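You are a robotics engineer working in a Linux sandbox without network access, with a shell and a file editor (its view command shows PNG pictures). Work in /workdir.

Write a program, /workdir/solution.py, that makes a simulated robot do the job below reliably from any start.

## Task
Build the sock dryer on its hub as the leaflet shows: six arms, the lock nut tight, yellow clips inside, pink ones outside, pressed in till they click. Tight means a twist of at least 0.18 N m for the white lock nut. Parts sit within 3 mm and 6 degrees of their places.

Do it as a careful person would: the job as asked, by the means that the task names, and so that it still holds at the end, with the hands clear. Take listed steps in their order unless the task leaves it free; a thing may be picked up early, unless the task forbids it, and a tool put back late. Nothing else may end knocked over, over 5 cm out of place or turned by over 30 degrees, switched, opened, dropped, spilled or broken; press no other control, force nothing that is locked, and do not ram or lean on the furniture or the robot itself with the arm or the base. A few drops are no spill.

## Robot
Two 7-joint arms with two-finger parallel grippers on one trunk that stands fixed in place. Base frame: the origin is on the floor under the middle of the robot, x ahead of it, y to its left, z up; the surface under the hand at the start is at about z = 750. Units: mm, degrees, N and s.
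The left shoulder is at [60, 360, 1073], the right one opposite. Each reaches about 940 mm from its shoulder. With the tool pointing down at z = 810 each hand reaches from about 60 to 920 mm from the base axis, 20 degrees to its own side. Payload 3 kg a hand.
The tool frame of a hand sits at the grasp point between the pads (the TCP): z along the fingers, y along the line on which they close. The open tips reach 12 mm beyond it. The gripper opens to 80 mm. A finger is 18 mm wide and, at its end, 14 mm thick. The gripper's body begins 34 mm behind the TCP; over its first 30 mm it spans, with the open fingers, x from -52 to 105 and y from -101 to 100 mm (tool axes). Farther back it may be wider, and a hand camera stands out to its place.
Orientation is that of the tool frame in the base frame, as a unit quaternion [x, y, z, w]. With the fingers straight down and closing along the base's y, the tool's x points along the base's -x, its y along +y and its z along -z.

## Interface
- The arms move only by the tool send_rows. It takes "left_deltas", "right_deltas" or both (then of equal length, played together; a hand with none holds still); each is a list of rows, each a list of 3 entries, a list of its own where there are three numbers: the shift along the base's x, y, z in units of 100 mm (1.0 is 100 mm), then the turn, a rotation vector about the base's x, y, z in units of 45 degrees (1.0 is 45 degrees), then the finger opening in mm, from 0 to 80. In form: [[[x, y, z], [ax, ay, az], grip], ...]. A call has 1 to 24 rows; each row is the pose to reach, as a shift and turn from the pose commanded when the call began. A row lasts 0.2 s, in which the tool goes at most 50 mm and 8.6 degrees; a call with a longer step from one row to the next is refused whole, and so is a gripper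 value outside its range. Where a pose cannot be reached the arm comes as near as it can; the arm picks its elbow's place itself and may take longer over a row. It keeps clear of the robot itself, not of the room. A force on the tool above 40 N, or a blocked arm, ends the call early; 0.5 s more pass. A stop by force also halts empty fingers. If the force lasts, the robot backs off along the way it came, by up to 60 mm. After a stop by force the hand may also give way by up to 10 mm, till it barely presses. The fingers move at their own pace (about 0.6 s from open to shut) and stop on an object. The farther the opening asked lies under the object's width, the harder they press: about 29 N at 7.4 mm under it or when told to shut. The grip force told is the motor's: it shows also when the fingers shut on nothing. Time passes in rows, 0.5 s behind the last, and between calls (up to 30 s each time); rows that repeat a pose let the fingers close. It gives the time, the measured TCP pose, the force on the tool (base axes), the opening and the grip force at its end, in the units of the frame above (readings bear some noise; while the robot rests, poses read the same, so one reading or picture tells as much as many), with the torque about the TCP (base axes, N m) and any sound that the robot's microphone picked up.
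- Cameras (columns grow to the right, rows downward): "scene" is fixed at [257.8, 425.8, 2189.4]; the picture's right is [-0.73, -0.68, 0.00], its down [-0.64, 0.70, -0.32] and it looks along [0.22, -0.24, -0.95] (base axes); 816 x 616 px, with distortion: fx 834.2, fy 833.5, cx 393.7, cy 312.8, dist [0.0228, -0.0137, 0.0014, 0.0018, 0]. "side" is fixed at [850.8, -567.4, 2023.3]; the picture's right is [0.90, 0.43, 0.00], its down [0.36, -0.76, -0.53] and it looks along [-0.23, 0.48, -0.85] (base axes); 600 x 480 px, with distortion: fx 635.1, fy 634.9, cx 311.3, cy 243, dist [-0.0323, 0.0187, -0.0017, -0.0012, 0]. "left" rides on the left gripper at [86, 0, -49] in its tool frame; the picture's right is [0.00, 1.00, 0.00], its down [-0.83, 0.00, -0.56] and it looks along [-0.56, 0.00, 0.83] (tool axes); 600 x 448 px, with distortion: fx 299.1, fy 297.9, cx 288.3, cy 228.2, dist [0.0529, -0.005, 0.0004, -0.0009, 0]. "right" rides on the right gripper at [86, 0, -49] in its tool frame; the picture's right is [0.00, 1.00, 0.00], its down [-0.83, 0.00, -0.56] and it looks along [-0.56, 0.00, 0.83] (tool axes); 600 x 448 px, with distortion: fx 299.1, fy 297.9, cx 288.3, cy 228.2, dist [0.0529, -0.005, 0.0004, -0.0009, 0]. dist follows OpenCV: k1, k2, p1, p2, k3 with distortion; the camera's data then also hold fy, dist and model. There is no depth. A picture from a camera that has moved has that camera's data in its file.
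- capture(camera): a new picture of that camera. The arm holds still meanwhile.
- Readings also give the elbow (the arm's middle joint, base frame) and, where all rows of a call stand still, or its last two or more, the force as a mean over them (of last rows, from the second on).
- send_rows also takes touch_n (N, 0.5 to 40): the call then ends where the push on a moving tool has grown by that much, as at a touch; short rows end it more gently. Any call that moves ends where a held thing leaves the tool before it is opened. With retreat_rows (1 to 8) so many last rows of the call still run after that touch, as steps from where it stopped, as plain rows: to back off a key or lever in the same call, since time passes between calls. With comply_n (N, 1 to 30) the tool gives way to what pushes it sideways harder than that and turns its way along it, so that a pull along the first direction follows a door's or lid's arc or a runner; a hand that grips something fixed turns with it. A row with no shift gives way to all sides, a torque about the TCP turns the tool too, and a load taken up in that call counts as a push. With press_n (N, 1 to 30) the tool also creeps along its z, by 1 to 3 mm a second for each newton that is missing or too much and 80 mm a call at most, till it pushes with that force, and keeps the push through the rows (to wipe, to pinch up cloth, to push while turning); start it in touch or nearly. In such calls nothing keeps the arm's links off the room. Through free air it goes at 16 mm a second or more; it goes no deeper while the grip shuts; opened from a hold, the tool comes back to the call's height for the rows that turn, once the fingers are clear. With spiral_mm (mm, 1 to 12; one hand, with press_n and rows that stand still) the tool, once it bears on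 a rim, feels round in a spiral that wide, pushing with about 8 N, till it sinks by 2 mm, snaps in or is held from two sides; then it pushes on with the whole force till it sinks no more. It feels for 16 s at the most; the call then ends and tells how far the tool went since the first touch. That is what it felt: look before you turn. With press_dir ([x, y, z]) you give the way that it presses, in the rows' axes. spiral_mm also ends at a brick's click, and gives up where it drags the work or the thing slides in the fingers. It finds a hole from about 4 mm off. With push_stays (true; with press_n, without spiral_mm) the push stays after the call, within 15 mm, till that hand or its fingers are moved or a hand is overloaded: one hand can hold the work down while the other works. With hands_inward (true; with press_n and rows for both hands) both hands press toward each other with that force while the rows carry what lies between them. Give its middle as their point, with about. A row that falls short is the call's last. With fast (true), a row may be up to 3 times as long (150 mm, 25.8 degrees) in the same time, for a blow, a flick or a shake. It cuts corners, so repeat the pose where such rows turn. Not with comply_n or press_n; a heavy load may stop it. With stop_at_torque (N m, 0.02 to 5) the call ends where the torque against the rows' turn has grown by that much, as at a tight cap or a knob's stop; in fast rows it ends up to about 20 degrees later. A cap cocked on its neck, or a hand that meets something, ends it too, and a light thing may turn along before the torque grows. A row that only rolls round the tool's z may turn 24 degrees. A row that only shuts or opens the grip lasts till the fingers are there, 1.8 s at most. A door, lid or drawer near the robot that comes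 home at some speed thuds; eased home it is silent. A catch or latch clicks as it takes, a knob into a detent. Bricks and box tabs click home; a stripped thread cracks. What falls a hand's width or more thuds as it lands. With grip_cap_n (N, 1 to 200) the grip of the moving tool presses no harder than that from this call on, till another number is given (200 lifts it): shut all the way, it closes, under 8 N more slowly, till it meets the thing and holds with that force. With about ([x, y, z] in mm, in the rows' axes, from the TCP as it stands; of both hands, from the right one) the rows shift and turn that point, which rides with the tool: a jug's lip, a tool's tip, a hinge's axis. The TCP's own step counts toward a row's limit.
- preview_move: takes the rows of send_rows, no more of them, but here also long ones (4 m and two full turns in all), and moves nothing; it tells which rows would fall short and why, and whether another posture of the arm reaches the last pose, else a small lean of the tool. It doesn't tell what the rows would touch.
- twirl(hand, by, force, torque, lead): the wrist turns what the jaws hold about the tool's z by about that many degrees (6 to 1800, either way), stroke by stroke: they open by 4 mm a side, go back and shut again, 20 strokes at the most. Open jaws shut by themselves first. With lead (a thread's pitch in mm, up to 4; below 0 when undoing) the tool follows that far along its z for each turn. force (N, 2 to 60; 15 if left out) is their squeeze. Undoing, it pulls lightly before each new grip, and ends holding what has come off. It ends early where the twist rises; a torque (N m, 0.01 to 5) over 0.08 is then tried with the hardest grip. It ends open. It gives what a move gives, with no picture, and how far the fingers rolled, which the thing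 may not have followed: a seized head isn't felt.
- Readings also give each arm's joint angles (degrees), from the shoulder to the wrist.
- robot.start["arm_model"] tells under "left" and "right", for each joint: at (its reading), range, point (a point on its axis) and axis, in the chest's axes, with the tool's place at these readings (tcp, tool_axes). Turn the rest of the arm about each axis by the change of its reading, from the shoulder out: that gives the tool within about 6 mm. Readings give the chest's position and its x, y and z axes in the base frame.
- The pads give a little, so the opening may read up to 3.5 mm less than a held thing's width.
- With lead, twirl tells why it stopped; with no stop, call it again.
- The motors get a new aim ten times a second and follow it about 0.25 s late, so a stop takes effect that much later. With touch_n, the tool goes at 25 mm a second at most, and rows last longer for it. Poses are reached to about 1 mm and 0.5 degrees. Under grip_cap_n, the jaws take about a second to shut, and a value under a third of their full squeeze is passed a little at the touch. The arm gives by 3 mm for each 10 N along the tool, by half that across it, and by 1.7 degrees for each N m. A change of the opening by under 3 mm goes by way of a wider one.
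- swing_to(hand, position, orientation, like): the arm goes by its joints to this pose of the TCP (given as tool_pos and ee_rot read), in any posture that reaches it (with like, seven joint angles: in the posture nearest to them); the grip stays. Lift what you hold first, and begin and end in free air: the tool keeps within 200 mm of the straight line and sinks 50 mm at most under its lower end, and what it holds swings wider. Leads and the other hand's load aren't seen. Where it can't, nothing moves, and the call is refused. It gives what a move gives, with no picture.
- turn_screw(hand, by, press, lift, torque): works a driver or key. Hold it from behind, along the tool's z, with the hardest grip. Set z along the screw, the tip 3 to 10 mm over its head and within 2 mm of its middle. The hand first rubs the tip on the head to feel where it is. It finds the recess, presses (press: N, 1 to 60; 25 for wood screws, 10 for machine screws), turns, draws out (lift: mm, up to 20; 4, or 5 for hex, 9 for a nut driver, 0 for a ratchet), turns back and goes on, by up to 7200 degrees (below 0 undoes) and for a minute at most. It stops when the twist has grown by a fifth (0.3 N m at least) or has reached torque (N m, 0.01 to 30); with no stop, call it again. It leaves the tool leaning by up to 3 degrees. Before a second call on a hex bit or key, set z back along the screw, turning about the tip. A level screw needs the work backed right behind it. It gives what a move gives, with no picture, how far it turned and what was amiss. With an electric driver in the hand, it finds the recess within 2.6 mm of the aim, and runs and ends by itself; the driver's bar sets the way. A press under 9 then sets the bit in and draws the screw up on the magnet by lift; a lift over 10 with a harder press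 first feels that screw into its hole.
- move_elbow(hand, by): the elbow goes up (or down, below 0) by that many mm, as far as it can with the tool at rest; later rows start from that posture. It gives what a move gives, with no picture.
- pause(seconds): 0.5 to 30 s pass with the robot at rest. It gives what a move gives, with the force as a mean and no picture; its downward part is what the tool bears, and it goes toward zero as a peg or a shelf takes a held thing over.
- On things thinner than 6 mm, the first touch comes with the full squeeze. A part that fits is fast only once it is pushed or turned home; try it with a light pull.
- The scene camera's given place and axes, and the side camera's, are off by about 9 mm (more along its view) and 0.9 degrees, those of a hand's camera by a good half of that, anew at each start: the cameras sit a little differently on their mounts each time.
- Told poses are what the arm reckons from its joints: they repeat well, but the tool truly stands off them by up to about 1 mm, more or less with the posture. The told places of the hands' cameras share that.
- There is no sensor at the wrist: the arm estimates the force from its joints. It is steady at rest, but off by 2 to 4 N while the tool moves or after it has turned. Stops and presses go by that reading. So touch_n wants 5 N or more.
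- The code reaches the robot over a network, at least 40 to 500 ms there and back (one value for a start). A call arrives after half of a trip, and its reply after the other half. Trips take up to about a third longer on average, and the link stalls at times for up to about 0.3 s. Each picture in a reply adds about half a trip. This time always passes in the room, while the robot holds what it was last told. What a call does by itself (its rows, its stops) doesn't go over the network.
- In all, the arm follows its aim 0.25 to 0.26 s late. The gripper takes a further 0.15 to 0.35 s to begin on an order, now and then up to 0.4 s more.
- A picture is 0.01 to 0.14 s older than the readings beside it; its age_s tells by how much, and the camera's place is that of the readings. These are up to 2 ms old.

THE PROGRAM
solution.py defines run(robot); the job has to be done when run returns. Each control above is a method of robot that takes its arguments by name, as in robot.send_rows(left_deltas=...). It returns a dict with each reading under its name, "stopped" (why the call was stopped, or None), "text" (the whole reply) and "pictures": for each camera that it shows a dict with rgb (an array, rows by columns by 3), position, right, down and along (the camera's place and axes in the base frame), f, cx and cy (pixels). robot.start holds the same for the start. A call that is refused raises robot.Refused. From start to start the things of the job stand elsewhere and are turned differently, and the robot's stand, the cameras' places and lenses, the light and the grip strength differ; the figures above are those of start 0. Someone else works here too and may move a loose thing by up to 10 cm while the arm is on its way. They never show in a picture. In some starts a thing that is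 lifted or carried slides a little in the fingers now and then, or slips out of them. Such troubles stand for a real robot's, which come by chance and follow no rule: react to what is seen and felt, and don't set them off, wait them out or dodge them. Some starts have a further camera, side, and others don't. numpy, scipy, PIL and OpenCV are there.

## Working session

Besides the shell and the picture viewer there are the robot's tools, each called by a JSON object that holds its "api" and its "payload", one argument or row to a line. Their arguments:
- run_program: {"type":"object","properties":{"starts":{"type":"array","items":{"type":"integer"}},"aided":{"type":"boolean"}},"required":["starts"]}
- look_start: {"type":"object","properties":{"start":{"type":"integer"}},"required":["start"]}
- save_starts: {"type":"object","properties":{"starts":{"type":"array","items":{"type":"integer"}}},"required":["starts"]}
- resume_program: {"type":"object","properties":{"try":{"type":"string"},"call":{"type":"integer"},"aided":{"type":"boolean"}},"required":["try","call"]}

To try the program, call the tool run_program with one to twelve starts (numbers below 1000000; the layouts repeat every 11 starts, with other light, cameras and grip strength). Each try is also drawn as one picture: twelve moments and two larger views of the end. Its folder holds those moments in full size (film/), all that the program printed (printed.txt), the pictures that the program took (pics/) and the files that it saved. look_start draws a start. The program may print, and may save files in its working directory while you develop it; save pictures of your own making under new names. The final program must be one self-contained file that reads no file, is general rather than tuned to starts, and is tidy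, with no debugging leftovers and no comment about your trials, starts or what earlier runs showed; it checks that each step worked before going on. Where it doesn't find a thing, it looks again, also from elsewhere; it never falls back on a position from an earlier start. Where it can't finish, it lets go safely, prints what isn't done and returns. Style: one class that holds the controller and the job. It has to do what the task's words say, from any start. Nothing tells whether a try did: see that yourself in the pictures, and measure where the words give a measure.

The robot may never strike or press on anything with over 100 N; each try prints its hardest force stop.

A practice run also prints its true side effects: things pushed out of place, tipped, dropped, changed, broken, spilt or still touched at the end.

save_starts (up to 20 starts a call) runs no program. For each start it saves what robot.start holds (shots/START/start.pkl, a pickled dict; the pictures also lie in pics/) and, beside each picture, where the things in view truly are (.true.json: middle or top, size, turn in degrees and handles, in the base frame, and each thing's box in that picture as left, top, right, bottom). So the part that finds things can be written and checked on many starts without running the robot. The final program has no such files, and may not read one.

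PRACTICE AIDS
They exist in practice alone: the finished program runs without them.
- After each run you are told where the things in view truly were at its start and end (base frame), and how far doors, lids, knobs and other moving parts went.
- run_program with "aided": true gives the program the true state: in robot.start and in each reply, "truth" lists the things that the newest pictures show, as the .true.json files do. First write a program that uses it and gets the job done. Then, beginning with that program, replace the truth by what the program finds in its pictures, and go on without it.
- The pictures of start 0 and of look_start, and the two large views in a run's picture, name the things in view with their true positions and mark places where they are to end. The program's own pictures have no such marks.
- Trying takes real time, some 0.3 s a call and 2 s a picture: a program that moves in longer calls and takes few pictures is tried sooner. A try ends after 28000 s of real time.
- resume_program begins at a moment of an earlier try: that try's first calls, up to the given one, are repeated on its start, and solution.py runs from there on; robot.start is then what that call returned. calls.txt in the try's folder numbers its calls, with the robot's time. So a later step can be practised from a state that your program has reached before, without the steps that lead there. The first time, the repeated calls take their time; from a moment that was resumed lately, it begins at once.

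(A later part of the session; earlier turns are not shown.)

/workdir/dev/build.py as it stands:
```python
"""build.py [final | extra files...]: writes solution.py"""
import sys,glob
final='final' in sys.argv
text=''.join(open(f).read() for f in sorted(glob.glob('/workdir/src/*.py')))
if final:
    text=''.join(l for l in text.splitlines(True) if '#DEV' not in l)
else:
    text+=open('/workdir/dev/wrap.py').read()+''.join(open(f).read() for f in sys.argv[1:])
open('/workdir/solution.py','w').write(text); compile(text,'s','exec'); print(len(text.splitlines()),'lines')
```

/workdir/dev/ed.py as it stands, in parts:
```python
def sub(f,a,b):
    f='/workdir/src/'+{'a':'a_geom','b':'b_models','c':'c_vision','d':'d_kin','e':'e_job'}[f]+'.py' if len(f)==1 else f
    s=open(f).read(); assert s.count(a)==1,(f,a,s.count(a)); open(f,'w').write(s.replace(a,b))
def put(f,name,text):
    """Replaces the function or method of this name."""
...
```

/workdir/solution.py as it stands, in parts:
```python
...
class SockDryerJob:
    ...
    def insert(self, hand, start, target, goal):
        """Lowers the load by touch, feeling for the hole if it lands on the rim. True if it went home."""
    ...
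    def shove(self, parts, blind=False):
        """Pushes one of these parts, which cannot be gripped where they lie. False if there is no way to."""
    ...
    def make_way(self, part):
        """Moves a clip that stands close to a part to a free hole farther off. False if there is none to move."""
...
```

```bash
cd /workdir; sed -n 500,860p src/e_job.py
```

```text
                        examined.append(point)
                        if (pose := self.examine(kind, point)) is not None:
                            self.add(kind, pose, 0, astray=True)
        self.leads = []

    # ------------------------------------------------------------ planning

    def way_out(self, part, grasp, others):
        """Shifts that take a gripped part off its support, out from under the stand's edge and up; or None."""
        kind, held = part.kind, grasp.pose @ grasp.hold
        others = others[others[:, 2] > support(part) + 2]
        if grasp.twist and box_distance(apply(inverse(held), others), kind.shape.boxes) < (-3 if part.astray else 2):
            return None
        rise = np.array([0, 0, 4.0 + PEG_LENGTH * (support(part) > TABLE_Z + 5)])
        points = (apply(held, kind.shape.cloud) - self.jig[:3, 3]) * [1, 1, 0]

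        def under(offset):
            return (held[2, 3] < self.jig[2, 3] - JIG_THICKNESS
                    and np.linalg.norm((points + offset)[:, :2], axis=1).min() < JIG_RADIUS + 6)

        if not under(rise) and not under(grasp.way):
            return [rise, grasp.way]
        load = SimpleNamespace(kind=kind, hold=grasp.hold)
        for angle in (0, 25, -25, 50, -50, 75, -75):
            steps = np.outer(np.arange(5, 160, 5), apply(turn("z", angle), unit(points.mean(0))))
            aside = next((step for step in steps if not under(step) and not under(step + grasp.way)), None)
            if aside is not None and all(
                    self.room(shift(*offset) @ grasp.pose, grasp.site.width, others, carried) > 0.5 for offset, carried
                    in ((rise + aside / 2, None), (rise + aside, load), (grasp.way + aside, None))):
                return [rise, rise + aside, grasp.way + aside]
        return None

    def picks(self, part, choice, seating=True):
        """The grasps of a part that a hand can make, each with its hand and cost, the cheapest first."""
        options = [grasp for grasp in grasps(part.kind, part.pose, support(part), choice)
                   if grasp.seats or not seating]
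        others = self.obstacles(part)
        cloud, picks = np.vstack([others, apply(part.pose, part.kind.shape.cloud)]), []
        for hand in self.hands if options else []:
            poses, ways, openings = zip(*[(each.pose, each.way, each.opening) for each in options])
            for cost, angles, grasp in zip(*self.effort(hand, poses, ways, openings, cloud, choice.spare), options):
                out = self.way_out(part, grasp, others) if np.isfinite(cost) else None
                if out:
                    picks.append(SimpleNamespace(hand=hand, part=part, grasp=grasp, wrist=angles[6], out=out,
                                                 cost=cost + grasp.cost + 8 * hand.parked + 20 * (len(out) - 2)))
        return sorted(picks, key=lambda pick: pick.cost)

    def carries(self, picks, goals, spare=1.0):
        """Every way to bring a part from one of its picks to one of the goals, the cheapest first."""
        plans, cloud = [], self.obstacles(*(pick.part for pick in picks))
        for hand in self.hands:
            options, index, poses, openings, spots = [], {}, [], [], []
            for pick, goal in product([pick for pick in picks if pick.hand is hand], goals):
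                for yaw in goal.kind.alike:
                    pose = goal.pose @ turn("z", yaw) @ inverse(pick.grasp.hold)
                    if pose[2, 2] < -0.6:
                        number = index.setdefault(tuple((pose * [25, 25, 25, 0.5]).round().ravel()), len(poses))
                        options.append((pick, goal, yaw, number))
                        if number == len(poses):
                            poses.append(pose)
                            openings.append(pick.grasp.site.width + 12)
                            spots.append(goal.pose[:3, 3])
            if poses:
                ways = np.tile([0, 0, 30.0], (len(poses), 1))
                costs, joints = self.effort(hand, poses, ways, openings, cloud, spare)
                eyes = (shift(z=goals[0].kind.hover) @ poses @ hand.camera)[:, :3, 3]
                sight = cKDTree(cloud).query(np.linspace(spots, eyes, 24)[8:], distance_upper_bound=9)[0].min(0)
                costs += 25 * (sight < 5)
                plans += [SimpleNamespace(pick=pick, goal=goal, yaw=yaw, effort=costs[number] + pick.grasp.cost,
                                          cost=pick.cost + costs[number] + goal.cost
                                          + 0.03 * abs(joints[number, 6] - pick.wrist))
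                          for pick, goal, yaw, number in options if np.isfinite(costs[number])]
        return sorted(plans, key=lambda plan: plan.cost)

    def rests(self, kind, seats):
        """Free places where a part can be set down, to be gripped anew and mounted from there."""
        if kind.stands:
            poses = self.rack_holes
        else:
            poses = [self.jig @ turn("z", angle) @ shift(120) @ turn("z", yaw)
                     for angle, yaw in product(range(30, 360, 60), kind.yaws)]
        others = np.vstack([apply(part.pose, part.kind.shape.cloud) for part in self.parts])
        for pose in poses:
            if box_distance(apply(inverse(pose), others), kind.shape.boxes) > 6:
                onward = self.carries(self.picks(SimpleNamespace(kind=kind, pose=pose), PLAIN), seats)
                if onward:
                    yield SimpleNamespace(kind=kind, pose=pose, final=False, cost=onward[0].cost + DETOUR)

    def plan(self, kind, parts, choice=USUAL):
        """Which of these parts to move next: straight to a seat, the hardest seat first, or else to a rest."""
        seats, table = self.open_seats(kind), []
        for part in parts:
            direct = self.carries(self.picks(part, PLAIN), seats)
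            if not direct or direct[0].cost > DETOUR / 2:
                direct = self.carries(self.picks(part, choice)[:40], seats, choice.spare) or direct
            table.append([next((plan for plan in direct if plan.goal is seat), None) for seat in seats])
        pairs = zip(*linear_sum_assignment([[plan.cost if plan else 400 for plan in row] for row in table]))
        plans = [table[row][column] for row, column in pairs if table[row][column]]
        easy = [plan for plan in plans if plan.cost < 1.5 * DETOUR]
        if easy:
            return min(easy, key=lambda plan: plan.cost - 2 * plan.effort)
        rests = list(self.rests(kind, seats))
        for part in parts:
            plans += self.carries(self.picks(part, choice, seating=False)[:30], rests, choice.spare)[:1]
        if plans:
            return min(plans, key=lambda plan: plan.cost)
        return None

    def meetings(self, giver):
        """The picks by which the other hand can take over a load, each with the part's pose at the meeting."""
        part, taker, cloud = giver.load, self.hands[giver is self.hands[0]], self.obstacles()
        leans = np.array([MEETING @ turn("z", yaw) @ turn("x", roll) @ turn("y", pitch)
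                          for yaw, roll, pitch in product((-25, 0, 25), (-20, 0, 20), range(0, 360, 20))])
        options = takeovers(part.kind, part.hold, part.grasp.site.width)
        for grasp in sorted(options, key=lambda grasp: grasp.cost)[:10]:
            tools = inverse(part.hold), grasp.pose
            facing, across = np.eye(4), HANDS[giver.name] * unit((tools[1] - tools[0])[:3, 2])
            facing[:3, :3] = np.linalg.svd([across])[2][[1, 1, 2]]
            facing[:2, :3] = np.cross(across, facing[2, :3]), across
            poses, costs = leans @ facing @ shift(*-grasp.pose[:3, 3]), grasp.cost + 2 * DETOUR
            for hand, tool in zip((giver, taker), poses @ np.array(tools)[:, None]):
                effort, joints = self.effort(hand, tool, np.zeros((len(tool), 3)), [50] * len(tool), cloud)
                costs = costs + effort + 40 * (1 + tool[:, 2, 2]) ** 2
            best = np.argmin(costs)
            if np.isfinite(costs[best]):
                yield SimpleNamespace(hand=taker, part=part, grasp=grasp, wrist=joints[best, 6], cost=costs[best],
                                      meeting=poses[best])

    def shoves(self, part, blind):
        """Pushes that bring a part to where it can be gripped or, if blind, just a little toward the open.

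        Each is a cost, a hand, the first and the last tool pose, and the outcome."""
        kind, before = part.kind, part.pose
        others, cloud = self.obstacles(part), self.obstacles()

        def drawback(after):
            if blind:
                spot = apply(after, kind.middle)
                offsets = np.vstack([self.jig[:3, 3], others[others[:, 2] > support(part) + 2]]) - spot
                distances = np.linalg.norm(offsets[:, :2], axis=1)
                return 100 * (self.floor(spot) < support(part) - 40) - distances[0] - distances.min()
            if box_distance(apply(inverse(after), others), kind.shape.boxes) < 5:
                return np.inf
            part.pose = after
            onward = self.picks(part, USUAL, seating=False)
            part.pose = before
            return onward[0].cost if onward else np.inf

        for touch, direction in (pokes if blind else pushes)(kind, before, support(part)):
            tools = pushing(touch, direction)
            starts, ways, shut = shift(*-6 * direction) @ tools, -40 * tools[:, :3, 2], np.zeros(len(tools))
            firsts = [self.effort(hand, starts, ways, shut, cloud, TIGHT.spare)[0] for hand in self.hands]
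            for length in ((36,) if blind else (30, 60, 100)) if np.isfinite(firsts).any() else ():
                after, ends = pushed(kind, before, touch, length * direction), shift(*length * direction) @ tools
                cost = drawback(after) + length / 3
                for hand, first in zip(self.hands, firsts):
                    for k in np.argsort(first)[:min(np.isfinite(first + cost).sum(), 25)]:
                        paths = [ways[k], -length * direction]
                        last = self.effort(hand, [ends[k]] * 2, paths, shut, others, TIGHT.spare)[0].max()
                        yield first[k] + last + cost, hand, starts[k], ends[k], after

    def seat_pose(self, seat):
        pose = (seat.base.part.pose if seat.base else self.hub) @ seat.local
        return swung(pose, -NUT_DRAG) if seat.kind is KINDS["arm"] else pose

    def open_seats(self, kind):
        seats = [seat for seat in self.seats if seat.kind is kind and not seat.part]
        for seat in seats:
            seat.pose = self.seat_pose(seat)
        return seats

    # ------------------------------------------------------------ watching the work

    def see_hub(self, shot):
        """Follows the hub, which has some play in its stand."""
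        self.cover(shot, HUB, self.hub)
        in_view = coverage(shot, HUB, self.hub, "white")[0]
        pose, agreement = max((fit([shot], HUB, self.hub @ turn("z", yaw), self.hub, SNUG) for yaw in (-1, 0, 1)),
                              key=lambda found: found[1])
        self.log("  hub", to_vector(inverse(self.jig) @ pose)[[0, 1, 5]], "score", agreement, "view", in_view)  #DEV
        if in_view > 0.2 and agreement > 0.65 and max(gap(pose, self.jig)) < 3.5:
            self.hub = pose

    def see_mounted(self, shot, seat):
        """Follows a mounted arm with its clips, or a mounted clip; notices if it is gone."""
        part, kind = seat.part, seat.kind
        self.cover(shot, kind.shape, part.pose, part)
        if seat.base:
            pose, score = refit([shot], kind, [part.pose], SNUG, coarse=(5,))
        else:
            guesses = [swung(self.hub @ seat.local, angle) for angle in (0, -2, 2)] + [part.pose]
            pose, score = refit([shot], kind, guesses, SNUG, guesses[0] @ shift(PIN_RADIUS - ARM_RADIUS), coarse=())
        in_view, coloured, _ = coverage(shot, kind.shape, pose, kind.colour)
        self.log("  seen", kind.name, to_vector(inverse(self.hub @ seat.local if not seat.base else self.seat_pose(seat)) @ pose)[[0, 1, 2, 5]], "score", score, "view", in_view, "col", coloured)  #DEV
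        clamped = self.tight and not seat.base
        if in_view > 0.6 and coloured < (0.15 if seat.base else 0.4) and not clamped:
            self.forget(part)
            raise RuntimeError(f"the {kind.name} does not sit in its place")
        if in_view > 0.15 and score > 0.5:
            for other in self.seats:
                if other.base is seat and other.part:
                    other.part.pose = pose @ inverse(part.pose) @ other.part.pose
            part.pose = pose

    def see_nut(self, shot, nut):
        """Finds how high the nut is on the stud. Tells whether it is seen there."""
        self.cover(shot, NUT, nut.pose, nut)
        guesses = [self.hub @ shift(z=z) for z in np.arange(ARM_TOP, STUD_TOP + 1, 1.5)]
        pose, agreement = max((fit([shot], NUT, guess, guess, (0.5, 0.5, 3, 1, 1, 0.01)) for guess in guesses),
                              key=lambda found: found[1])
        self.log("  nut", to_vector(inverse(self.hub) @ pose), "score", agreement)  #DEV
        if agreement > 0.5:
            nut.pose = pose
        return agreement > 0.5

    def see_loose(self, hand, part, planned):
        """Checks a loose part from close by; returns a tool pose planned for it, moved along with it."""
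        kind, before = part.kind, part.pose
        self.notice(self.snap(hand), part)
        part.pose = min((part.pose @ turn("z", yaw) for yaw in kind.alike), key=lambda pose: gap(pose, before)[1])
        if kind is KINDS["nut"]:
            part.pose[:3, :3] = before[:3, :3]
        pose = part.pose @ inverse(before) @ planned
        self.log("  hover", to_vector(inverse(planned) @ pose), "d", part.seen_from, "known", any(other is part for other in self.parts))  #DEV
        if not any(other is part for other in self.parts) or np.any(np.array(gap(pose, planned)) > (6, 10)):
            raise RuntimeError(f"the {kind.name} is not where it was seen")
        return pose

    def see_load(self, hand, shot):
        """Finds how the part truly sits between the fingers."""
        part, frame = hand.load, shot.tool @ PAD
        kind, held = part.kind, inverse(PAD) @ part.hold
        self.cover(shot, kind.shape, frame @ held, part)
        spread = (2, 0.3, 2, 0.3, 4, 8 if part.grasp.site.play else 0.3)
        slides = [shift(z=-6), shift(z=6), shift(-6), shift(6), turn("y", -10), turn("y", 10)]
        slides += [turn("z", angle) for angle in (-12, 12) if part.grasp.site.play]

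        def judge(pose, coarse=()):
            pose, score = refit([shot], kind, [pose], spread, frame, coarse)
            return score - coverage(shot, kind.shape, pose, kind.colour)[2], score, pose

        merit, score, pose = judge(frame @ held)
        first = merit  #DEV
        if score < 0.8:
            rough = max((judge(frame @ slide @ held, (16, 8, 4)) for slide in slides), key=lambda found: found[0])[2]
            foot = shift(*(rough - frame)[:3, 3]) @ frame
            polished = [judge(foot @ turn("y", angle) @ inverse(foot) @ rough) for angle in (-4, 0, 4)]
            merit, score, pose = max([(merit + 0.04, score, pose)] + polished, key=lambda found: found[0])
        self.log("  load", to_vector(inverse(frame) @ pose @ inverse(held)), "score", score, "merit", first, merit)  #DEV
        if score > 0.45:
            part.hold = inverse(shot.tool) @ pose
        part.pose = shot.tool @ part.hold

    def see_goal(self, shot, goal):
        """Where the picture shows a goal: a seat moves with the hub or the arm that it is on."""
        if not goal.final:
            return goal.pose
        if goal.base:
            self.see_mounted(shot, goal.base)
        else:
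            self.see_hub(shot)
        return self.seat_pose(goal)

    def inspect(self):
        """Looks the work over from above, and notices any part that has left its seat."""
        views = [(cost, hand, pose) for hand in self.hands
                 for cost, _, pose in self.views(hand, apply(self.jig, (0, 0, ARM_TOP)), 290, (20, 30))]
        if not views:
            raise RuntimeError("the work cannot be seen from above")
        _, hand, pose = min(views, key=lambda view: view[0])
        self.travel(hand, pose, 80)
        shot = self.snap(hand)
        self.see_hub(shot)
        self.hub = self.hub @ turn("z", slot_yaw(shot, self.hub @ shift(z=ARM_TOP), (34, 36, 38, 40)))
        self.log("  yaw", to_vector(inverse(self.jig) @ self.hub)[5])  #DEV
        for seat in self.seats:
            if seat.part and seat.kind is not KINDS["nut"]:
                self.see_mounted(shot, seat)

    def strays(self, hub):
        """The arms' seats, and how far the outer hole of each arm stands aside of its place on a hub at this pose."""
        seats = [seat for seat in self.seats if seat.kind is KINDS["arm"]]
        return seats, np.array([apply(inverse(hub @ seat.local) @ seat.part.pose, (HOLE_AT["pink"], 0, 0))[1]
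                                for seat in seats])

    def crooked(self):
        """The seats whose arms have swung aside on their pins, the worst first."""
        seats, strays = self.strays(self.hub)
        return [seats[k] for k in np.argsort(-np.abs(strays)) if abs(strays[k]) > STRAY]

    # ------------------------------------------------------------ handling the parts

    def grip(self, hand, grasp, pose, touch=9):
        """Comes in by touch to the pose of a grasp and shuts the fingers."""
        if not self.move(hand, pose @ shift(z=-24), pose, pose, 0, pace=10, touch_n=touch + grasp.twist / 5):
            self.withdraw(hand, grasp, pose, "the fingers met something on their way in")
        self.set_fingers(hand, 0)
        self.log("  grip", self.opening(hand), self.reading[hand.name + "_finger_force"], self.force(hand), to_vector(inverse(pose) @ self.tool(hand)))  #DEV

    def check_grip(self, hand, grasp, pose):
        """Gives up a grasp unless the fingers have stopped at the part's width."""
        if not -4.5 < self.opening(hand) - grasp.site.width < 3:
            self.withdraw(hand, grasp, pose, "a part was not gripped as planned")

    def withdraw(self, hand, grasp, pose, reason=None):
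        """Opens and leaves a grasp by the way it came; with a reason, because the grasp failed."""
        self.set_fingers(hand, grasp.opening)
        self.move(hand, pose @ APPROACH, pace=18)
        if reason:
            self.mishaps.append((hand.name, pose))
            raise RuntimeError(reason)

    def pick_up(self, pick):
        """Checks the part from close by, grips and lifts it."""
        hand, part, grasp = pick.hand, pick.part, pick.grasp
        self.log("PICK", part.kind.name, hand.name, to_vector(part.pose).round(), "site", grasp.site.point, grasp.site.axis.round(1), "lean", round(angle_between(grasp.pose[:3, 2], (0, 0, -1))), "twist", round(grasp.twist), "cost", round(pick.cost))  #DEV
        self.travel(hand, grasp.pose @ APPROACH, grasp.opening)
        pose = self.see_loose(hand, part, grasp.pose)
        self.grip(hand, grasp, pose)
        out = [shift(*offset) @ pose for offset in pick.out]
        if grasp.twist and len(out) > 2:
            self.mishaps.append((hand.name, pose))
            self.move(hand, *out[:-1], pace=10)
            pose, out = out[-2], out[-1:]
        self.check_grip(hand, grasp, pose)
        if racked(part):
            self.rack_holes.append(part.pose)
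        elif support(part) < TABLE_Z + 3 and not part.astray:
            self.bare_spots.append(apply(part.pose, part.kind.middle))
        hand.load, part.hold, part.grasp = part, grasp.hold, grasp
        self.move(hand, *out, pace=15)
        self.check_load(hand)

    def hand_over(self, giver, pick):
        """Passes the load to the other hand, which grips it from another side."""
        taker, part, grasp = pick.hand, pick.part, pick.grasp
        self.log("HAND OVER", part.kind.name, "to", taker.name, "site", grasp.site.point, grasp.site.axis.round(1), "lean", round(angle_between(grasp.pose[:3, 2], (0, 0, -1))), "cost", round(grasp.cost), round(pick.cost), (pick.meeting @ inverse(part.hold))[:3, 2], (pick.meeting @ grasp.pose)[:3, 2])  #DEV
        self.park(taker)
        self.travel(giver, pick.meeting @ inverse(part.hold))
        self.see_load(giver, self.snap(giver))
        pose = part.pose @ grasp.pose
        if np.any(np.array(gap(pose, pick.meeting @ grasp.pose)) > (7, 8)):
            raise RuntimeError(f"the {part.kind.name} sits in the fingers otherwise than planned")
        self.travel(taker, pose @ shift(z=-110), grasp.opening)
        self.move(taker, pose @ APPROACH, pace=25)
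        self.snap(taker)  #DEV
        self.grip(taker, grasp, pose, touch=14)
        self.check_grip(taker, grasp, pose)
        self.set_fingers(giver, part.grasp.site.width + 14)
        giver.load, taker.load, part.hold, part.grasp = None, part, grasp.hold, grasp
        self.move(giver, giver.aim @ shift(z=-90), pace=20)
        self.check_load(taker)

    @staticmethod
    def mountable(part):
        """Whether a part can be mounted as it is held; the nut has to lie on the axis that the wrist turns about."""
        centred = part.hold[2, 2] < -0.9985 and abs(apply(part.hold, (0, 0, 15))[0]) < 2
        return part.grasp.seats and (centred or part.kind is not KINDS["nut"])

    def put_down(self, hand, goal, yaw):
        """Carries the load over its goal, lines the two up by eye and lowers it till it sits."""
```

```bash
cd /workdir; sed -n 860,1175p src/e_job.py; diff dev/old/src_v5/e_job.py src/e_job.py | head -150
```

```text
        """Carries the load over its goal, lines the two up by eye and lowers it till it sits."""
        part, tries = hand.load, 0
        above, place = shift(z=part.kind.hover), goal.pose @ turn("z", yaw)
        planned = target = place @ inverse(part.hold)
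        for _ in range(6):
            self.travel(hand, above @ target)
            shot, hand.idle = self.snap(hand), self.force(hand)
            self.see_load(hand, shot)
            place = self.see_goal(shot, goal) @ turn("z", yaw)
            target = place @ inverse(part.hold)
            if np.any(np.array(gap(target, planned)) > (8, 6)) or goal.final and not self.mountable(part):
                raise RuntimeError(f"the {part.kind.name} sits in the fingers otherwise than planned")
            if np.any(np.array(gap(above @ target, hand.aim)) > (4, 3)):
                continue
            if self.insert(hand, above @ target, target, goal):
                part.pose = place
                return
            self.move(hand, shift(z=5) @ hand.aim, above @ target, pace=8)
            self.check_load(hand)
            tries += 1
            if tries == 3:
                break
        self.mishaps.append((hand.name, target))
        raise RuntimeError(f"the {part.kind.name} did not go into its place")

    def insert(self, hand, start, target, goal):
        """Lowers the load by touch, feeling for the hole if it lands on the rim. True if it went home."""
        def height():
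            self.check_load(hand)
            self.log("  insert", (self.tool(hand) - target)[:3, 3], "F", self.force(hand) - hand.idle, self.heard)  #DEV
            return self.tool(hand)[2, 3] - target[2, 3]

        def press(**options):
            self.move(hand, hand.aim, hand.aim, hand.aim, press_dir=[0, 0, -1], **options)
            self.take_stock(hand)
            return height()

        self.heard = ""
        if goal.final and goal.kind is KINDS["nut"]:
            self.move(hand, start, shift(z=-10) @ target, pace=2, touch_n=6)
            return -5 < height() < 2
        self.move(hand, start, shift(z=-3 if goal.final else -0.5) @ target, pace=2.5, touch_n=11)
        high = height() > 2.2
        if high and (goal.final or goal.kind.stands) and "snap" not in self.heard:
            high = press(press_n=12, spiral_mm=4) > 2.2
        if not (goal.final and goal.kind.stands):
            return not (high and goal.final)
        if not high and "snap" not in self.heard:
            press(press_n=20)
        return "snap" in self.heard

    def let_go(self, hand):
        """Takes the push off the part, opens and draws the fingers up."""
        part, hand.load = hand.load, None
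        part.hold, opening = None, part.grasp.site.width + 12
        self.move(hand, shift(z=0.3 * max((self.force(hand) - hand.idle)[2], 0)) @ hand.aim, opening)
        self.set_fingers(hand, opening)
        self.move(hand, shift(z=36) @ hand.aim, pace=18)

    def deliver(self, plan):
        """Brings what a hand holds to its seat or its rest."""
        hand, part, goal = plan.pick.hand, plan.pick.part, plan.goal
        self.log("  to", "seat" if goal.final else "REST", goal.pose[:2, 3].round(), "cost", round(plan.cost))  #DEV
        self.put_down(hand, goal, plan.yaw)
        if not goal.final:
            self.let_go(hand)
            part.astray = True
            return
        part.seat, goal.part = goal, part
        if part.kind is KINDS["nut"]:
            hand.load = part.hold = None
            self.tighten(hand, goal)
        else:
            self.let_go(hand)
            self.see_mounted(self.snap(hand), goal)

    def tighten(self, hand, seat):
        """Screws the nut, which lies between the fingers, down onto the arms till it is tight."""
        nut, upright = seat.part, turn("z", heading(hand.aim)) @ DOWN
        for _ in range(8):
            self.call("twirl", hand=hand.name, by=720, lead=THREAD_LEAD, torque=NUT_TORQUE)
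            self.take_stock(hand)
            stiff = "torque asked for" in (self.reading["stopped"] or "")
            self.log("  twirl", self.tool(hand)[:3, 3], self.opening(hand), self.force(hand), self.joints(hand), self.heard)  #DEV
            seen = self.see_nut(self.snap(hand), nut)
            height = (nut.pose - self.hub)[2, 3] - ARM_TOP
            if stiff and height < 1.5:
                self.tight = True
                break
            if not seen:
                break
            self.move(hand, shift(*self.hub[:2, 3], nut.pose[2, 3] + 17) @ upright, pace=3, touch_n=9)
            if stiff:
                self.call("twirl", hand=hand.name, by=-360, lead=-THREAD_LEAD)
                self.take_stock(hand)
        self.set_fingers(hand, 55)
        self.move(hand, shift(z=36) @ hand.aim, pace=18)
        if not self.tight:
            raise RuntimeError("the lock nut is not yet tight")

    def return_to_nut(self):
        """Takes up the tightening again; a nut that is not seen on the stud counts as lost."""
        seat = next(seat for seat in self.seats if seat.kind is KINDS["nut"])
        picks = self.picks(seat.part, PLAIN)
        if picks:
            hand, grasp = picks[0].hand, picks[0].grasp
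            self.travel(hand, grasp.pose @ APPROACH, grasp.opening)
            if self.see_nut(self.snap(hand), seat.part):
                self.grip(hand, grasp, shift(*(seat.part.pose - grasp.pose @ grasp.hold)[:3, 3]) @ grasp.pose)
                self.tighten(hand, seat)
                return
        self.forget(seat.part)
        raise RuntimeError("the lock nut is not on the stud")

    def swing_arm(self, seat, where):
        """Swings an arm to a pose by gripping it, or its outer clip, where that is to be. False if it cannot."""
        outer = [other.part for other in self.seats if other.base is seat][-1]
        part, place = (outer, CLIP_SITES[0]) if outer else (seat.part, ARM_SITES[1])
        for pick in self.picks(part, USUAL):
            if pick.grasp.site is place and not pick.grasp.twist:
                self.corrections += 1
                self.log("STRAIGHTEN", seat.part.pose[:2, 3].round(), to_vector(inverse(seat.part.pose) @ where))  #DEV
                pose = where @ inverse(seat.part.pose) @ pick.grasp.pose
                self.travel(pick.hand, pose @ APPROACH, pick.grasp.opening + 4)
                self.grip(pick.hand, pick.grasp, pose)
                self.withdraw(pick.hand, pick.grasp, pose)
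                return True
        return False

    def straighten(self, finished):
        """Swings back a crooked arm, or else the finished wheel if it has turned in its stand. True if it did."""
        if any(self.swing_arm(seat, self.hub @ seat.local) for seat in self.crooked()):
            return True
        seats, strays = self.strays(self.jig)
        common = (strays.max() + strays.min()) / 2
        self.log("  world", strays, "own", self.strays(self.hub)[1])  #DEV
        back = self.hub @ turn("z", -np.degrees(common / (ARM_RADIUS + HOLE_AT["pink"]))) @ inverse(self.hub)
        turned = finished and np.abs(strays).max() > STRAY and abs(common) > 1
        return turned and any(self.swing_arm(seats[k], back @ seats[k].part.pose) for k in np.argsort(-np.abs(strays)))

    def bring(self, kind, parts):
        """Takes one of these parts to a seat or a rest, or else just picks it up. False if none can be gripped."""
        for choice in (USUAL, TIGHT):
            if plan := self.plan(kind, parts, choice):
                self.pick_up(plan.pick)
                self.deliver(plan)
                return True
            picks = sorted((pick for part in parts for pick in self.picks(part, choice, seating=False)),
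                           key=lambda pick: pick.cost)
            if picks:
                passable = (pick for pick in picks[:80] if any(takeovers(kind, pick.grasp.hold, pick.grasp.site.width)))
                self.pick_up(next(passable, picks[0]))
                return True
        return False

    def shove(self, parts, blind=False):
        """Pushes one of these parts, which cannot be gripped where they lie. False if there is no way to."""
        options = [(*option, part) for part in parts if not racked(part)
                   for option in self.shoves(part, blind) if np.isfinite(option[0])]
        if not options:
            return False
        _, hand, start, end, after, part = min(options, key=lambda option: option[0])
        self.log("SHOVE", part.kind.name, hand.name, to_vector(part.pose).round(), "->", to_vector(after).round(), to_vector(start @ DOWN).round(), round(_), len(options))  #DEV
        self.travel(hand, start @ APPROACH, 0)
        self.set_fingers(hand, 0)
        moved = self.see_loose(hand, part, start) @ inverse(start)
        if self.move(hand, moved @ start, moved @ end, pace=5, touch_n=10):
            part.pose = after
        self.mishaps.append((hand.name, start))
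        back = shift(*4 * unit((start - end)[:3, 3])) @ hand.aim
        self.move(hand, back, back @ APPROACH, pace=15)
        self.forget(part)
        return True

    def make_way(self, part):
        """Moves a clip that stands close to a part to a free hole farther off. False if there is none to move."""
        def distance(thing):
            return np.linalg.norm(thing.pose[:2, 3] - apply(part.pose, part.kind.middle)[:2])

        for clip in sorted((other for other in self.loose() if racked(other) and other is not part), key=distance):
            if distance(clip) < 100:
                holes = [hole for hole in self.rests(clip.kind, self.open_seats(clip.kind)) if distance(hole) > 110]
                if plans := self.carries(self.picks(clip, USUAL)[:30], holes):
                    plan = min(plans, key=lambda plan: plan.cost - distance(plan.goal))
                    self.pick_up(plan.pick)
                    self.deliver(plan)
                    return True
        return False

    def lay_down(self, hand):
        """Sets the load down on an open spot of the bench where a part lay before, to be found anew there."""
        part, cloud, poses = hand.load, self.obstacles(), []
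        for spot, yaw in product(self.bare_spots or self.around(320, (90, -90)), range(0, 360, 30)):
            pose = turn("z", yaw) @ part.grasp.pose
            lowest = min(apply(pose @ part.hold, part.kind.shape.cloud)[:, 2].min(),
                         apply(pose, box_points(hand_boxes(50)))[..., 2].min())
            poses.append(shift(*(spot - apply(pose @ part.hold, part.kind.middle))[:2], TABLE_Z + 30 - lowest) @ pose)
        costs = self.effort(hand, poses, np.tile([0, 0, -24.0], (len(poses), 1)), [70] * len(poses), cloud, 0.3)[0]
        costs -= np.minimum(cKDTree(cloud[:, :2]).query(np.array(poses)[:, :2, 3])[0], 140)
        costs -= [3 * self.room(pose, 80, cloud + [0, 0, 30], part) for pose in poses]
        pose = poses[np.argmin(costs)]
        self.log("LAY DOWN", part.kind.name, pose[:3, 3].round(), costs.min())  #DEV
        self.travel(hand, pose)
        hand.idle = self.force(hand)
        self.move(hand, shift(z=-29) @ pose, pace=4, touch_n=8)
        part.pose = hand.aim @ part.hold
        self.let_go(hand)
        self.forget(part)

    def carry_on(self, hand):
        """Plans for a part that a hand holds: to a seat or a rest, by way of the other hand if need be."""
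        part = hand.load
        grasp = SimpleNamespace(hold=part.hold, site=part.grasp.site, cost=0.0)
        picks = [SimpleNamespace(hand=hand, part=part, grasp=grasp, wrist=self.joints(hand)[6], cost=0.0)]
        seats = self.open_seats(part.kind)
        plans = self.carries(picks, seats, TIGHT.spare) if self.mountable(part) else []
        if not plans or plans[0].cost > DETOUR:
            rests = list(self.rests(part.kind, seats))
            plans += self.carries(picks, rests, TIGHT.spare) + self.carries(list(self.meetings(hand)), seats + rests)
        if not plans:
            self.lay_down(hand)
            return
        plan = min(plans, key=lambda plan: plan.cost)
        if plan.pick.hand is not hand:
            self.hand_over(hand, plan.pick)
        self.deliver(plan)

    # ------------------------------------------------------------ the job

    def prepare(self):
        """Finds the hub, calibrates both cameras on it and surveys the bench."""
        for hand in self.hands:
            hand.offset, hand.bias, hand.calibrated = np.zeros(3), np.zeros(3), False
        first, shots = self.find_jig(), []
        for hand in sorted(self.hands, key=lambda hand: hand is not first):
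            shots += self.calibrate(hand)
            for place in self.around(290, HANDS[hand.name] * np.array([110, 55])):
                if shot := self.look(place):
                    self.notice(shot)
                    shots.append(shot)
        self.jig = self.hub = find_legs(shots, self.jig)
        self.leaflet = find_leaflet(shots, self.jig)
        self.log("jig", to_vector(self.jig), "leaflet", to_vector(self.leaflet))  #DEV
        self.search()
        self.surveyed = True
        self.search()

    def mount(self, kind):
        """Moves one part of a kind, first any that has gone astray."""
        if self.leads or not self.loose(kind):
            self.search()
        loose = self.loose(kind)
        for part in loose:
            if part.doubted and (pose := self.examine(kind, apply(part.pose, kind.middle), part)) is not None:
                part.pose, part.seen_from, part.astray = pose, 0, True
            part.doubted = False
        astray = [part for part in loose if part.astray]
        on_stand = [part for part in astray if self.floor(part.pose[:3, 3]) > TABLE_Z]
        for parts in [astray] * (0 < len(astray) < len(loose)) + [loose] * bool(loose):
            if self.bring(kind, parts) or self.shove(parts) or self.shove(on_stand, blind=True):
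                return
        if not (any(self.make_way(part) for part in astray) or self.shove(loose, blind=True)):
            self.mishaps.clear()
            raise RuntimeError(f"no further {kind.name} " + ("can be reached" if loose else "was found"))

    def step(self):
        """Does the next thing in the leaflet's order. True once nothing is left to do."""
        due = next((seat.kind for seat in self.seats if not seat.part), None)
        laden = next((hand for hand in self.hands if hand.load), None)
        if not self.surveyed:
            self.prepare()
        elif laden and laden.load.kind is due:
            self.carry_on(laden)
        elif laden:
            self.lay_down(laden)
        elif not self.tight and not self.open_seats(KINDS["nut"]):
            self.return_to_nut()
        elif due is not self.stage:
            self.inspect()
            if not (self.tight and self.corrections < MOST_CORRECTIONS and self.straighten(due is None)):
                self.stage = due
        elif due:
            self.mount(due)
        return self.stage is None

    def build(self):
        """Steps on till the job is done or nothing has got on for a while; then frees and clears the hands."""
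        best = idle = 0
        while idle < PATIENCE:
            try:
                self.checkpoint()  #DEV
                if self.step():
                    break
            except SETBACKS as trouble:
                print(f"Planning anew: {trouble}.")
            done = sum(seat.part is not None for seat in self.seats) + self.corrections
            best, idle = max(best, done), 0 if done > best else idle + 1
        for hand, _ in product(self.hands, range(2)):
            try:
                if hand.load:
                    self.lay_down(hand)
                self.park(hand)
            except SETBACKS as trouble:
                print(f"While clearing the hands: {trouble}.")
        self.report()

    def report(self):
        undone = [f"{count} x {kind.name} not mounted" for kind in KINDS.values()
                  if (count := sum(seat.kind is kind and not seat.part for seat in self.seats))]
        undone += ["the lock nut is not tight"] * (not self.tight)
        undone = undone or ["an arm stands a little crooked"] * bool(self.crooked())
        print("Not done: " + "; ".join(undone) + "." if undone else "The sock dryer is built.")


def run(robot):
    SockDryerJob(robot).build()
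182a183,190
>     def failures(self, hand, poses):
>         """How often the hand has failed at or near each of these poses, or at the stop before it."""
>         counts, stages = np.zeros(len(poses)), np.array([poses, poses @ APPROACH])
>         for name, pose in self.mishaps:
>             unlike = np.abs(stages - pose) * [1, 1, 1, 0.01]
>             counts += (name == hand.name) * (unlike.max((2, 3)).min(0) < 0.15)
>         return counts
> 
196,198c204,205
<         for name, pose in self.mishaps:
<             unlike = np.abs(np.array(poses) - pose) * [1, 1, 1, 0.01]
<             costs += 45 * (name == hand.name) * (unlike.max((1, 2)) < 0.15)
---
>         failures = self.failures(hand, np.array(poses))
>         costs += np.where(failures < 3, 45 * failures, np.inf)
630,631c637,640
<                 spot = apply(after, kind.middle)[:2]
<                 return -np.linalg.norm(self.jig[:2, 3] - spot) - np.linalg.norm(others[:, :2] - spot, axis=1).min()
---
>                 spot = apply(after, kind.middle)
>                 offsets = np.vstack([self.jig[:3, 3], others[others[:, 2] > support(part) + 2]]) - spot
>                 distances = np.linalg.norm(offsets[:, :2], axis=1)
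>                 return 100 * (self.floor(spot) < support(part) - 40) - distances[0] - distances.min()
1024a1034,1048
>     def make_way(self, part):
>         """Moves a clip that stands close to a part to a free hole farther off. False if there is none to move."""
>         def distance(thing):
>             return np.linalg.norm(thing.pose[:2, 3] - apply(part.pose, part.kind.middle)[:2])
> 
>         for clip in sorted((other for other in self.loose() if racked(other) and other is not part), key=distance):
>             if distance(clip) < 100:
>                 holes = [hole for hole in self.rests(clip.kind, self.open_seats(clip.kind)) if distance(hole) > 110]
>                 if plans := self.carries(self.picks(clip, USUAL)[:30], holes):
>                     plan = min(plans, key=lambda plan: plan.cost - distance(plan.goal))
>                     self.pick_up(plan.pick)
>                     self.deliver(plan)
>                     return True
>         return False
> 
1092a1117
>         on_stand = [part for part in astray if self.floor(part.pose[:3, 3]) > TABLE_Z]
1094c1119
<             if self.bring(kind, parts) or self.shove(parts):
---
>             if self.bring(kind, parts) or self.shove(parts) or self.shove(on_stand, blind=True):
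1096c1121,1122
<         if not self.shove(loose, blind=True):
---
>         if not (any(self.make_way(part) for part in astray) or self.shove(loose, blind=True)):
>             self.mishaps.clear()
```

```bash
cd /workdir; cp -r src dev/old/src_v6; cat dev/ed.py | head -40; python3 - <<'E'
import sys; sys.path.insert(0,'dev')
from ed import *
put('e','make_way','')
sub('e','if not (any(self.make_way(part) for part in astray) or self.shove(loose, blind=True)):','if not self.shove(loose, blind=True):')
E
python3 dev/build.py final; wc -l solution.py; awk 'length>120' solution.py | wc -l; grep -n "DEV\|self.log\|checkpoint\|open(\|pickle\|truth" solution.py; python3 -m pyflakes solution.py 2>&1 | head; sed -n 1,150p solution.py
```

```text
def sub(f,a,b):
    f='/workdir/src/'+{'a':'a_geom','b':'b_models','c':'c_vision','d':'d_kin','e':'e_job'}[f]+'.py' if len(f)==1 else f
    s=open(f).read(); assert s.count(a)==1,(f,a,s.count(a)); open(f,'w').write(s.replace(a,b))
def put(f,name,text):
    """Replaces the function or method of this name."""
    import ast
    f='/workdir/src/'+{'a':'a_geom','b':'b_models','c':'c_vision','d':'d_kin','e':'e_job'}[f]+'.py'
    s=open(f).read(); L=s.splitlines(True)
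    n=[x for x in ast.walk(ast.parse(s)) if isinstance(x,ast.FunctionDef) and x.name==name]; assert len(n)==1,(name,len(n)); n=n[0]
    a=min([n.lineno]+[d.lineno for d in n.decorator_list])-1; b=n.end_lineno
    if not text.strip():
        while b<len(L) and not L[b].strip(): b+=1
        open(f,'w').write(''.join(L[:a]+L[b:]).rstrip('\n')+'\n')
    else: open(f,'w').write(''.join(L[:a])+text.strip('\n')+'\n'+''.join(L[b:]))
2006 lines
2006 solution.py
0
python3.13: No module named pyflakes
"""Builds the sock dryer on its hub: six arms, the lock nut, six yellow clips, six pink clips.

Lengths are in mm and angles in degrees. A pose is a 4 x 4 matrix in the base frame. Every part is a
union of convex solids, which serves both to fit it to pictures and to keep the hands clear of it.
"""
from contextlib import suppress
from itertools import product
from types import SimpleNamespace

import cv2
import numpy as np
from scipy.optimize import linear_sum_assignment
from scipy.spatial import ConvexHull, cKDTree
from scipy.spatial.transform import Rotation


# ---------------------------------------------------------------- poses

def shift(x=0.0, y=0.0, z=0.0):
    pose = np.eye(4)
    pose[:3, 3] = x, y, z
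    return pose


def turn(axis, angle):
    i, j = {"x": (1, 2), "y": (2, 0), "z": (0, 1)}[axis]
    pose = np.eye(4)
    pose[i, i] = pose[j, j] = np.cos(np.radians(angle))
    pose[j, i] = np.sin(np.radians(angle))
    pose[i, j] = -pose[j, i]
    return pose


def from_vector(vector):
    """The pose of a shift and a rotation vector."""
    pose = shift(*vector[:3])
    pose[:3, :3] = cv2.Rodrigues(np.radians(np.asarray(vector[3:], float)))[0]
    return pose


def to_vector(pose):
    return np.r_[pose[:3, 3], Rotation.from_matrix(pose[:3, :3]).as_rotvec(degrees=True)]


def inverse(pose):
    return np.linalg.inv(pose)


def apply(pose, points):
    return np.asarray(points, float) @ pose[:3, :3].T + pose[:3, 3]


def unit(vectors):
    return vectors / np.maximum(np.linalg.norm(vectors, axis=-1, keepdims=True), 1e-9)


def wrap(angle, period=360.0):
    return (angle + period / 2) % period - period / 2


def bearing(vector):
    return float(np.degrees(np.arctan2(vector[1], vector[0])))


def angle_between(a, b):
    return float(np.degrees(np.arccos(np.clip(unit(np.asarray(a, float)) @ unit(np.asarray(b, float)), -1, 1))))


def gap(a, b):
    """Distance and angle between two poses."""
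    vector = to_vector(inverse(a) @ b)
    return np.linalg.norm(vector[:3]), np.linalg.norm(vector[3:])


# ---------------------------------------------------------------- shapes

def ring(radius, z, x=0.0, sides=24):
    angles = 2 * np.pi * (np.arange(sides) + 0.5) / sides
    radius *= 3 / (1 + 2 * np.cos(np.pi / sides))
    return np.c_[x + radius * np.cos(angles), radius * np.sin(angles), np.full(sides, z)]


def drum(radius, low, high, x=0.0, sides=24):
    return np.vstack([ring(radius, low, x, sides), ring(radius, high, x, sides)])


def box(xs, ys, zs):
    return np.array(list(product(xs, ys, zs)), float)


def make_shape(solids, rims=(), spacing=2.0):
    """Face planes and edge samples of convex solids. rims: (ring, side it is seen from) of holes."""
    planes, edges = [], []
    for number, corners in enumerate(solids):
        hull = ConvexHull(corners)
        planes.append(np.unique(hull.equations.round(6), axis=0))
        for face, (triangle, others) in enumerate(zip(hull.simplices, hull.neighbors)):
            for k, other in enumerate(others):
                normals = hull.equations[[face, other], :3]
                if other > face and normals[0] @ normals[1] < 0.9999:
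                    edges.append((*corners[np.delete(triangle, k)], *normals, number))
    for points, side in rims:
        edges += [(a, b, [0, 0, side], [0, 0, side], -1) for a, b in zip(points, np.roll(points, 1, 0))]
    rows = []
    for a, b, first, second, number in edges:
        count = max(1, round(np.linalg.norm(b - a) / spacing))
        rows += [np.r_[a + (b - a) * (k + 0.5) / count, unit(b - a), first, second, number] for k in range(count)]
    rows = np.array(rows)
    for number, faces in enumerate(planes):
        buried = (rows[:, :3] @ faces[:, :3].T + faces[:, 3]).max(1) < 0.45
        rows = rows[~buried | (rows[:, 12] == number) | (rows[:, 12] < 0)]
    cloud = rows[np.unique((rows[:, :3] / 4).round(), axis=0, return_index=True)[1], :3]
    return SimpleNamespace(solids=solids, planes=planes, cloud=cloud, points=rows[:, :3],
                           boxes=np.array([(corners.min(0), corners.max(0)) for corners in solids]),
                           along=rows[:, 3:6], first=rows[:, 6:9], second=rows[:, 9:12],
                           sharp=(rows[:, 12] < 0) | ((rows[:, 6:9] * rows[:, 9:12]).sum(1) < 0.8))


def entry(faces, eye, points):
    """Where the sight lines to the points enter a solid, as a share of their length; infinite if they miss it."""
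    slope = (points - eye) @ faces[:, :3].T
    slope[np.abs(slope) < 1e-9] = 1e-9
    cut = -(faces[:, :3] @ eye + faces[:, 3]) / slope
    enter, leave = np.where(slope < 0, cut, 0).max(1), np.where(slope > 0, cut, np.inf).min(1)
    return np.where(enter < leave, enter, np.inf)


def blocked(shape, eye, points, reach):
    """Whether the shape lies on the sight lines to the points, within reach times their length."""
    return np.min([entry(faces, eye, points) for faces in shape.planes], 0) < reach


def visible_edges(shape, eye):
    """The edge samples seen from eye (shape frame), and which of them lie on the outline."""
    sight = unit(eye - shape.points)
    first, second = (shape.first * sight).sum(1) > 0, (shape.second * sight).sum(1) > 0
    index = np.flatnonzero((first != second) | (first & second & shape.sharp))
    lifted = shape.points[index] + 0.3 * unit(shape.first[index] + shape.second[index])
    seen = ~blocked(shape, eye, lifted, 1.0)
    return index[seen], ~blocked(shape, eye, lifted[seen], np.inf)


# ---------------------------------------------------------------- the kit and the hand

TABLE_Z = 750.0
FREE_Z = TABLE_Z + 320  # a tool at this height clears everything on the bench
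JIG_HEIGHT, JIG_RADIUS, JIG_THICKNESS = 78.0, 157.0, 12.0  # the round stand that carries the hub
STUD_TOP, THREAD_LEAD = 31.7, 2.5
NUT_TORQUE = 0.34  # N m; leaves room over 0.18 for the error of the wrist's estimate
NUT_DRAG = 1.2  # how far the nut swings the arms about their pins as it is screwed down
```

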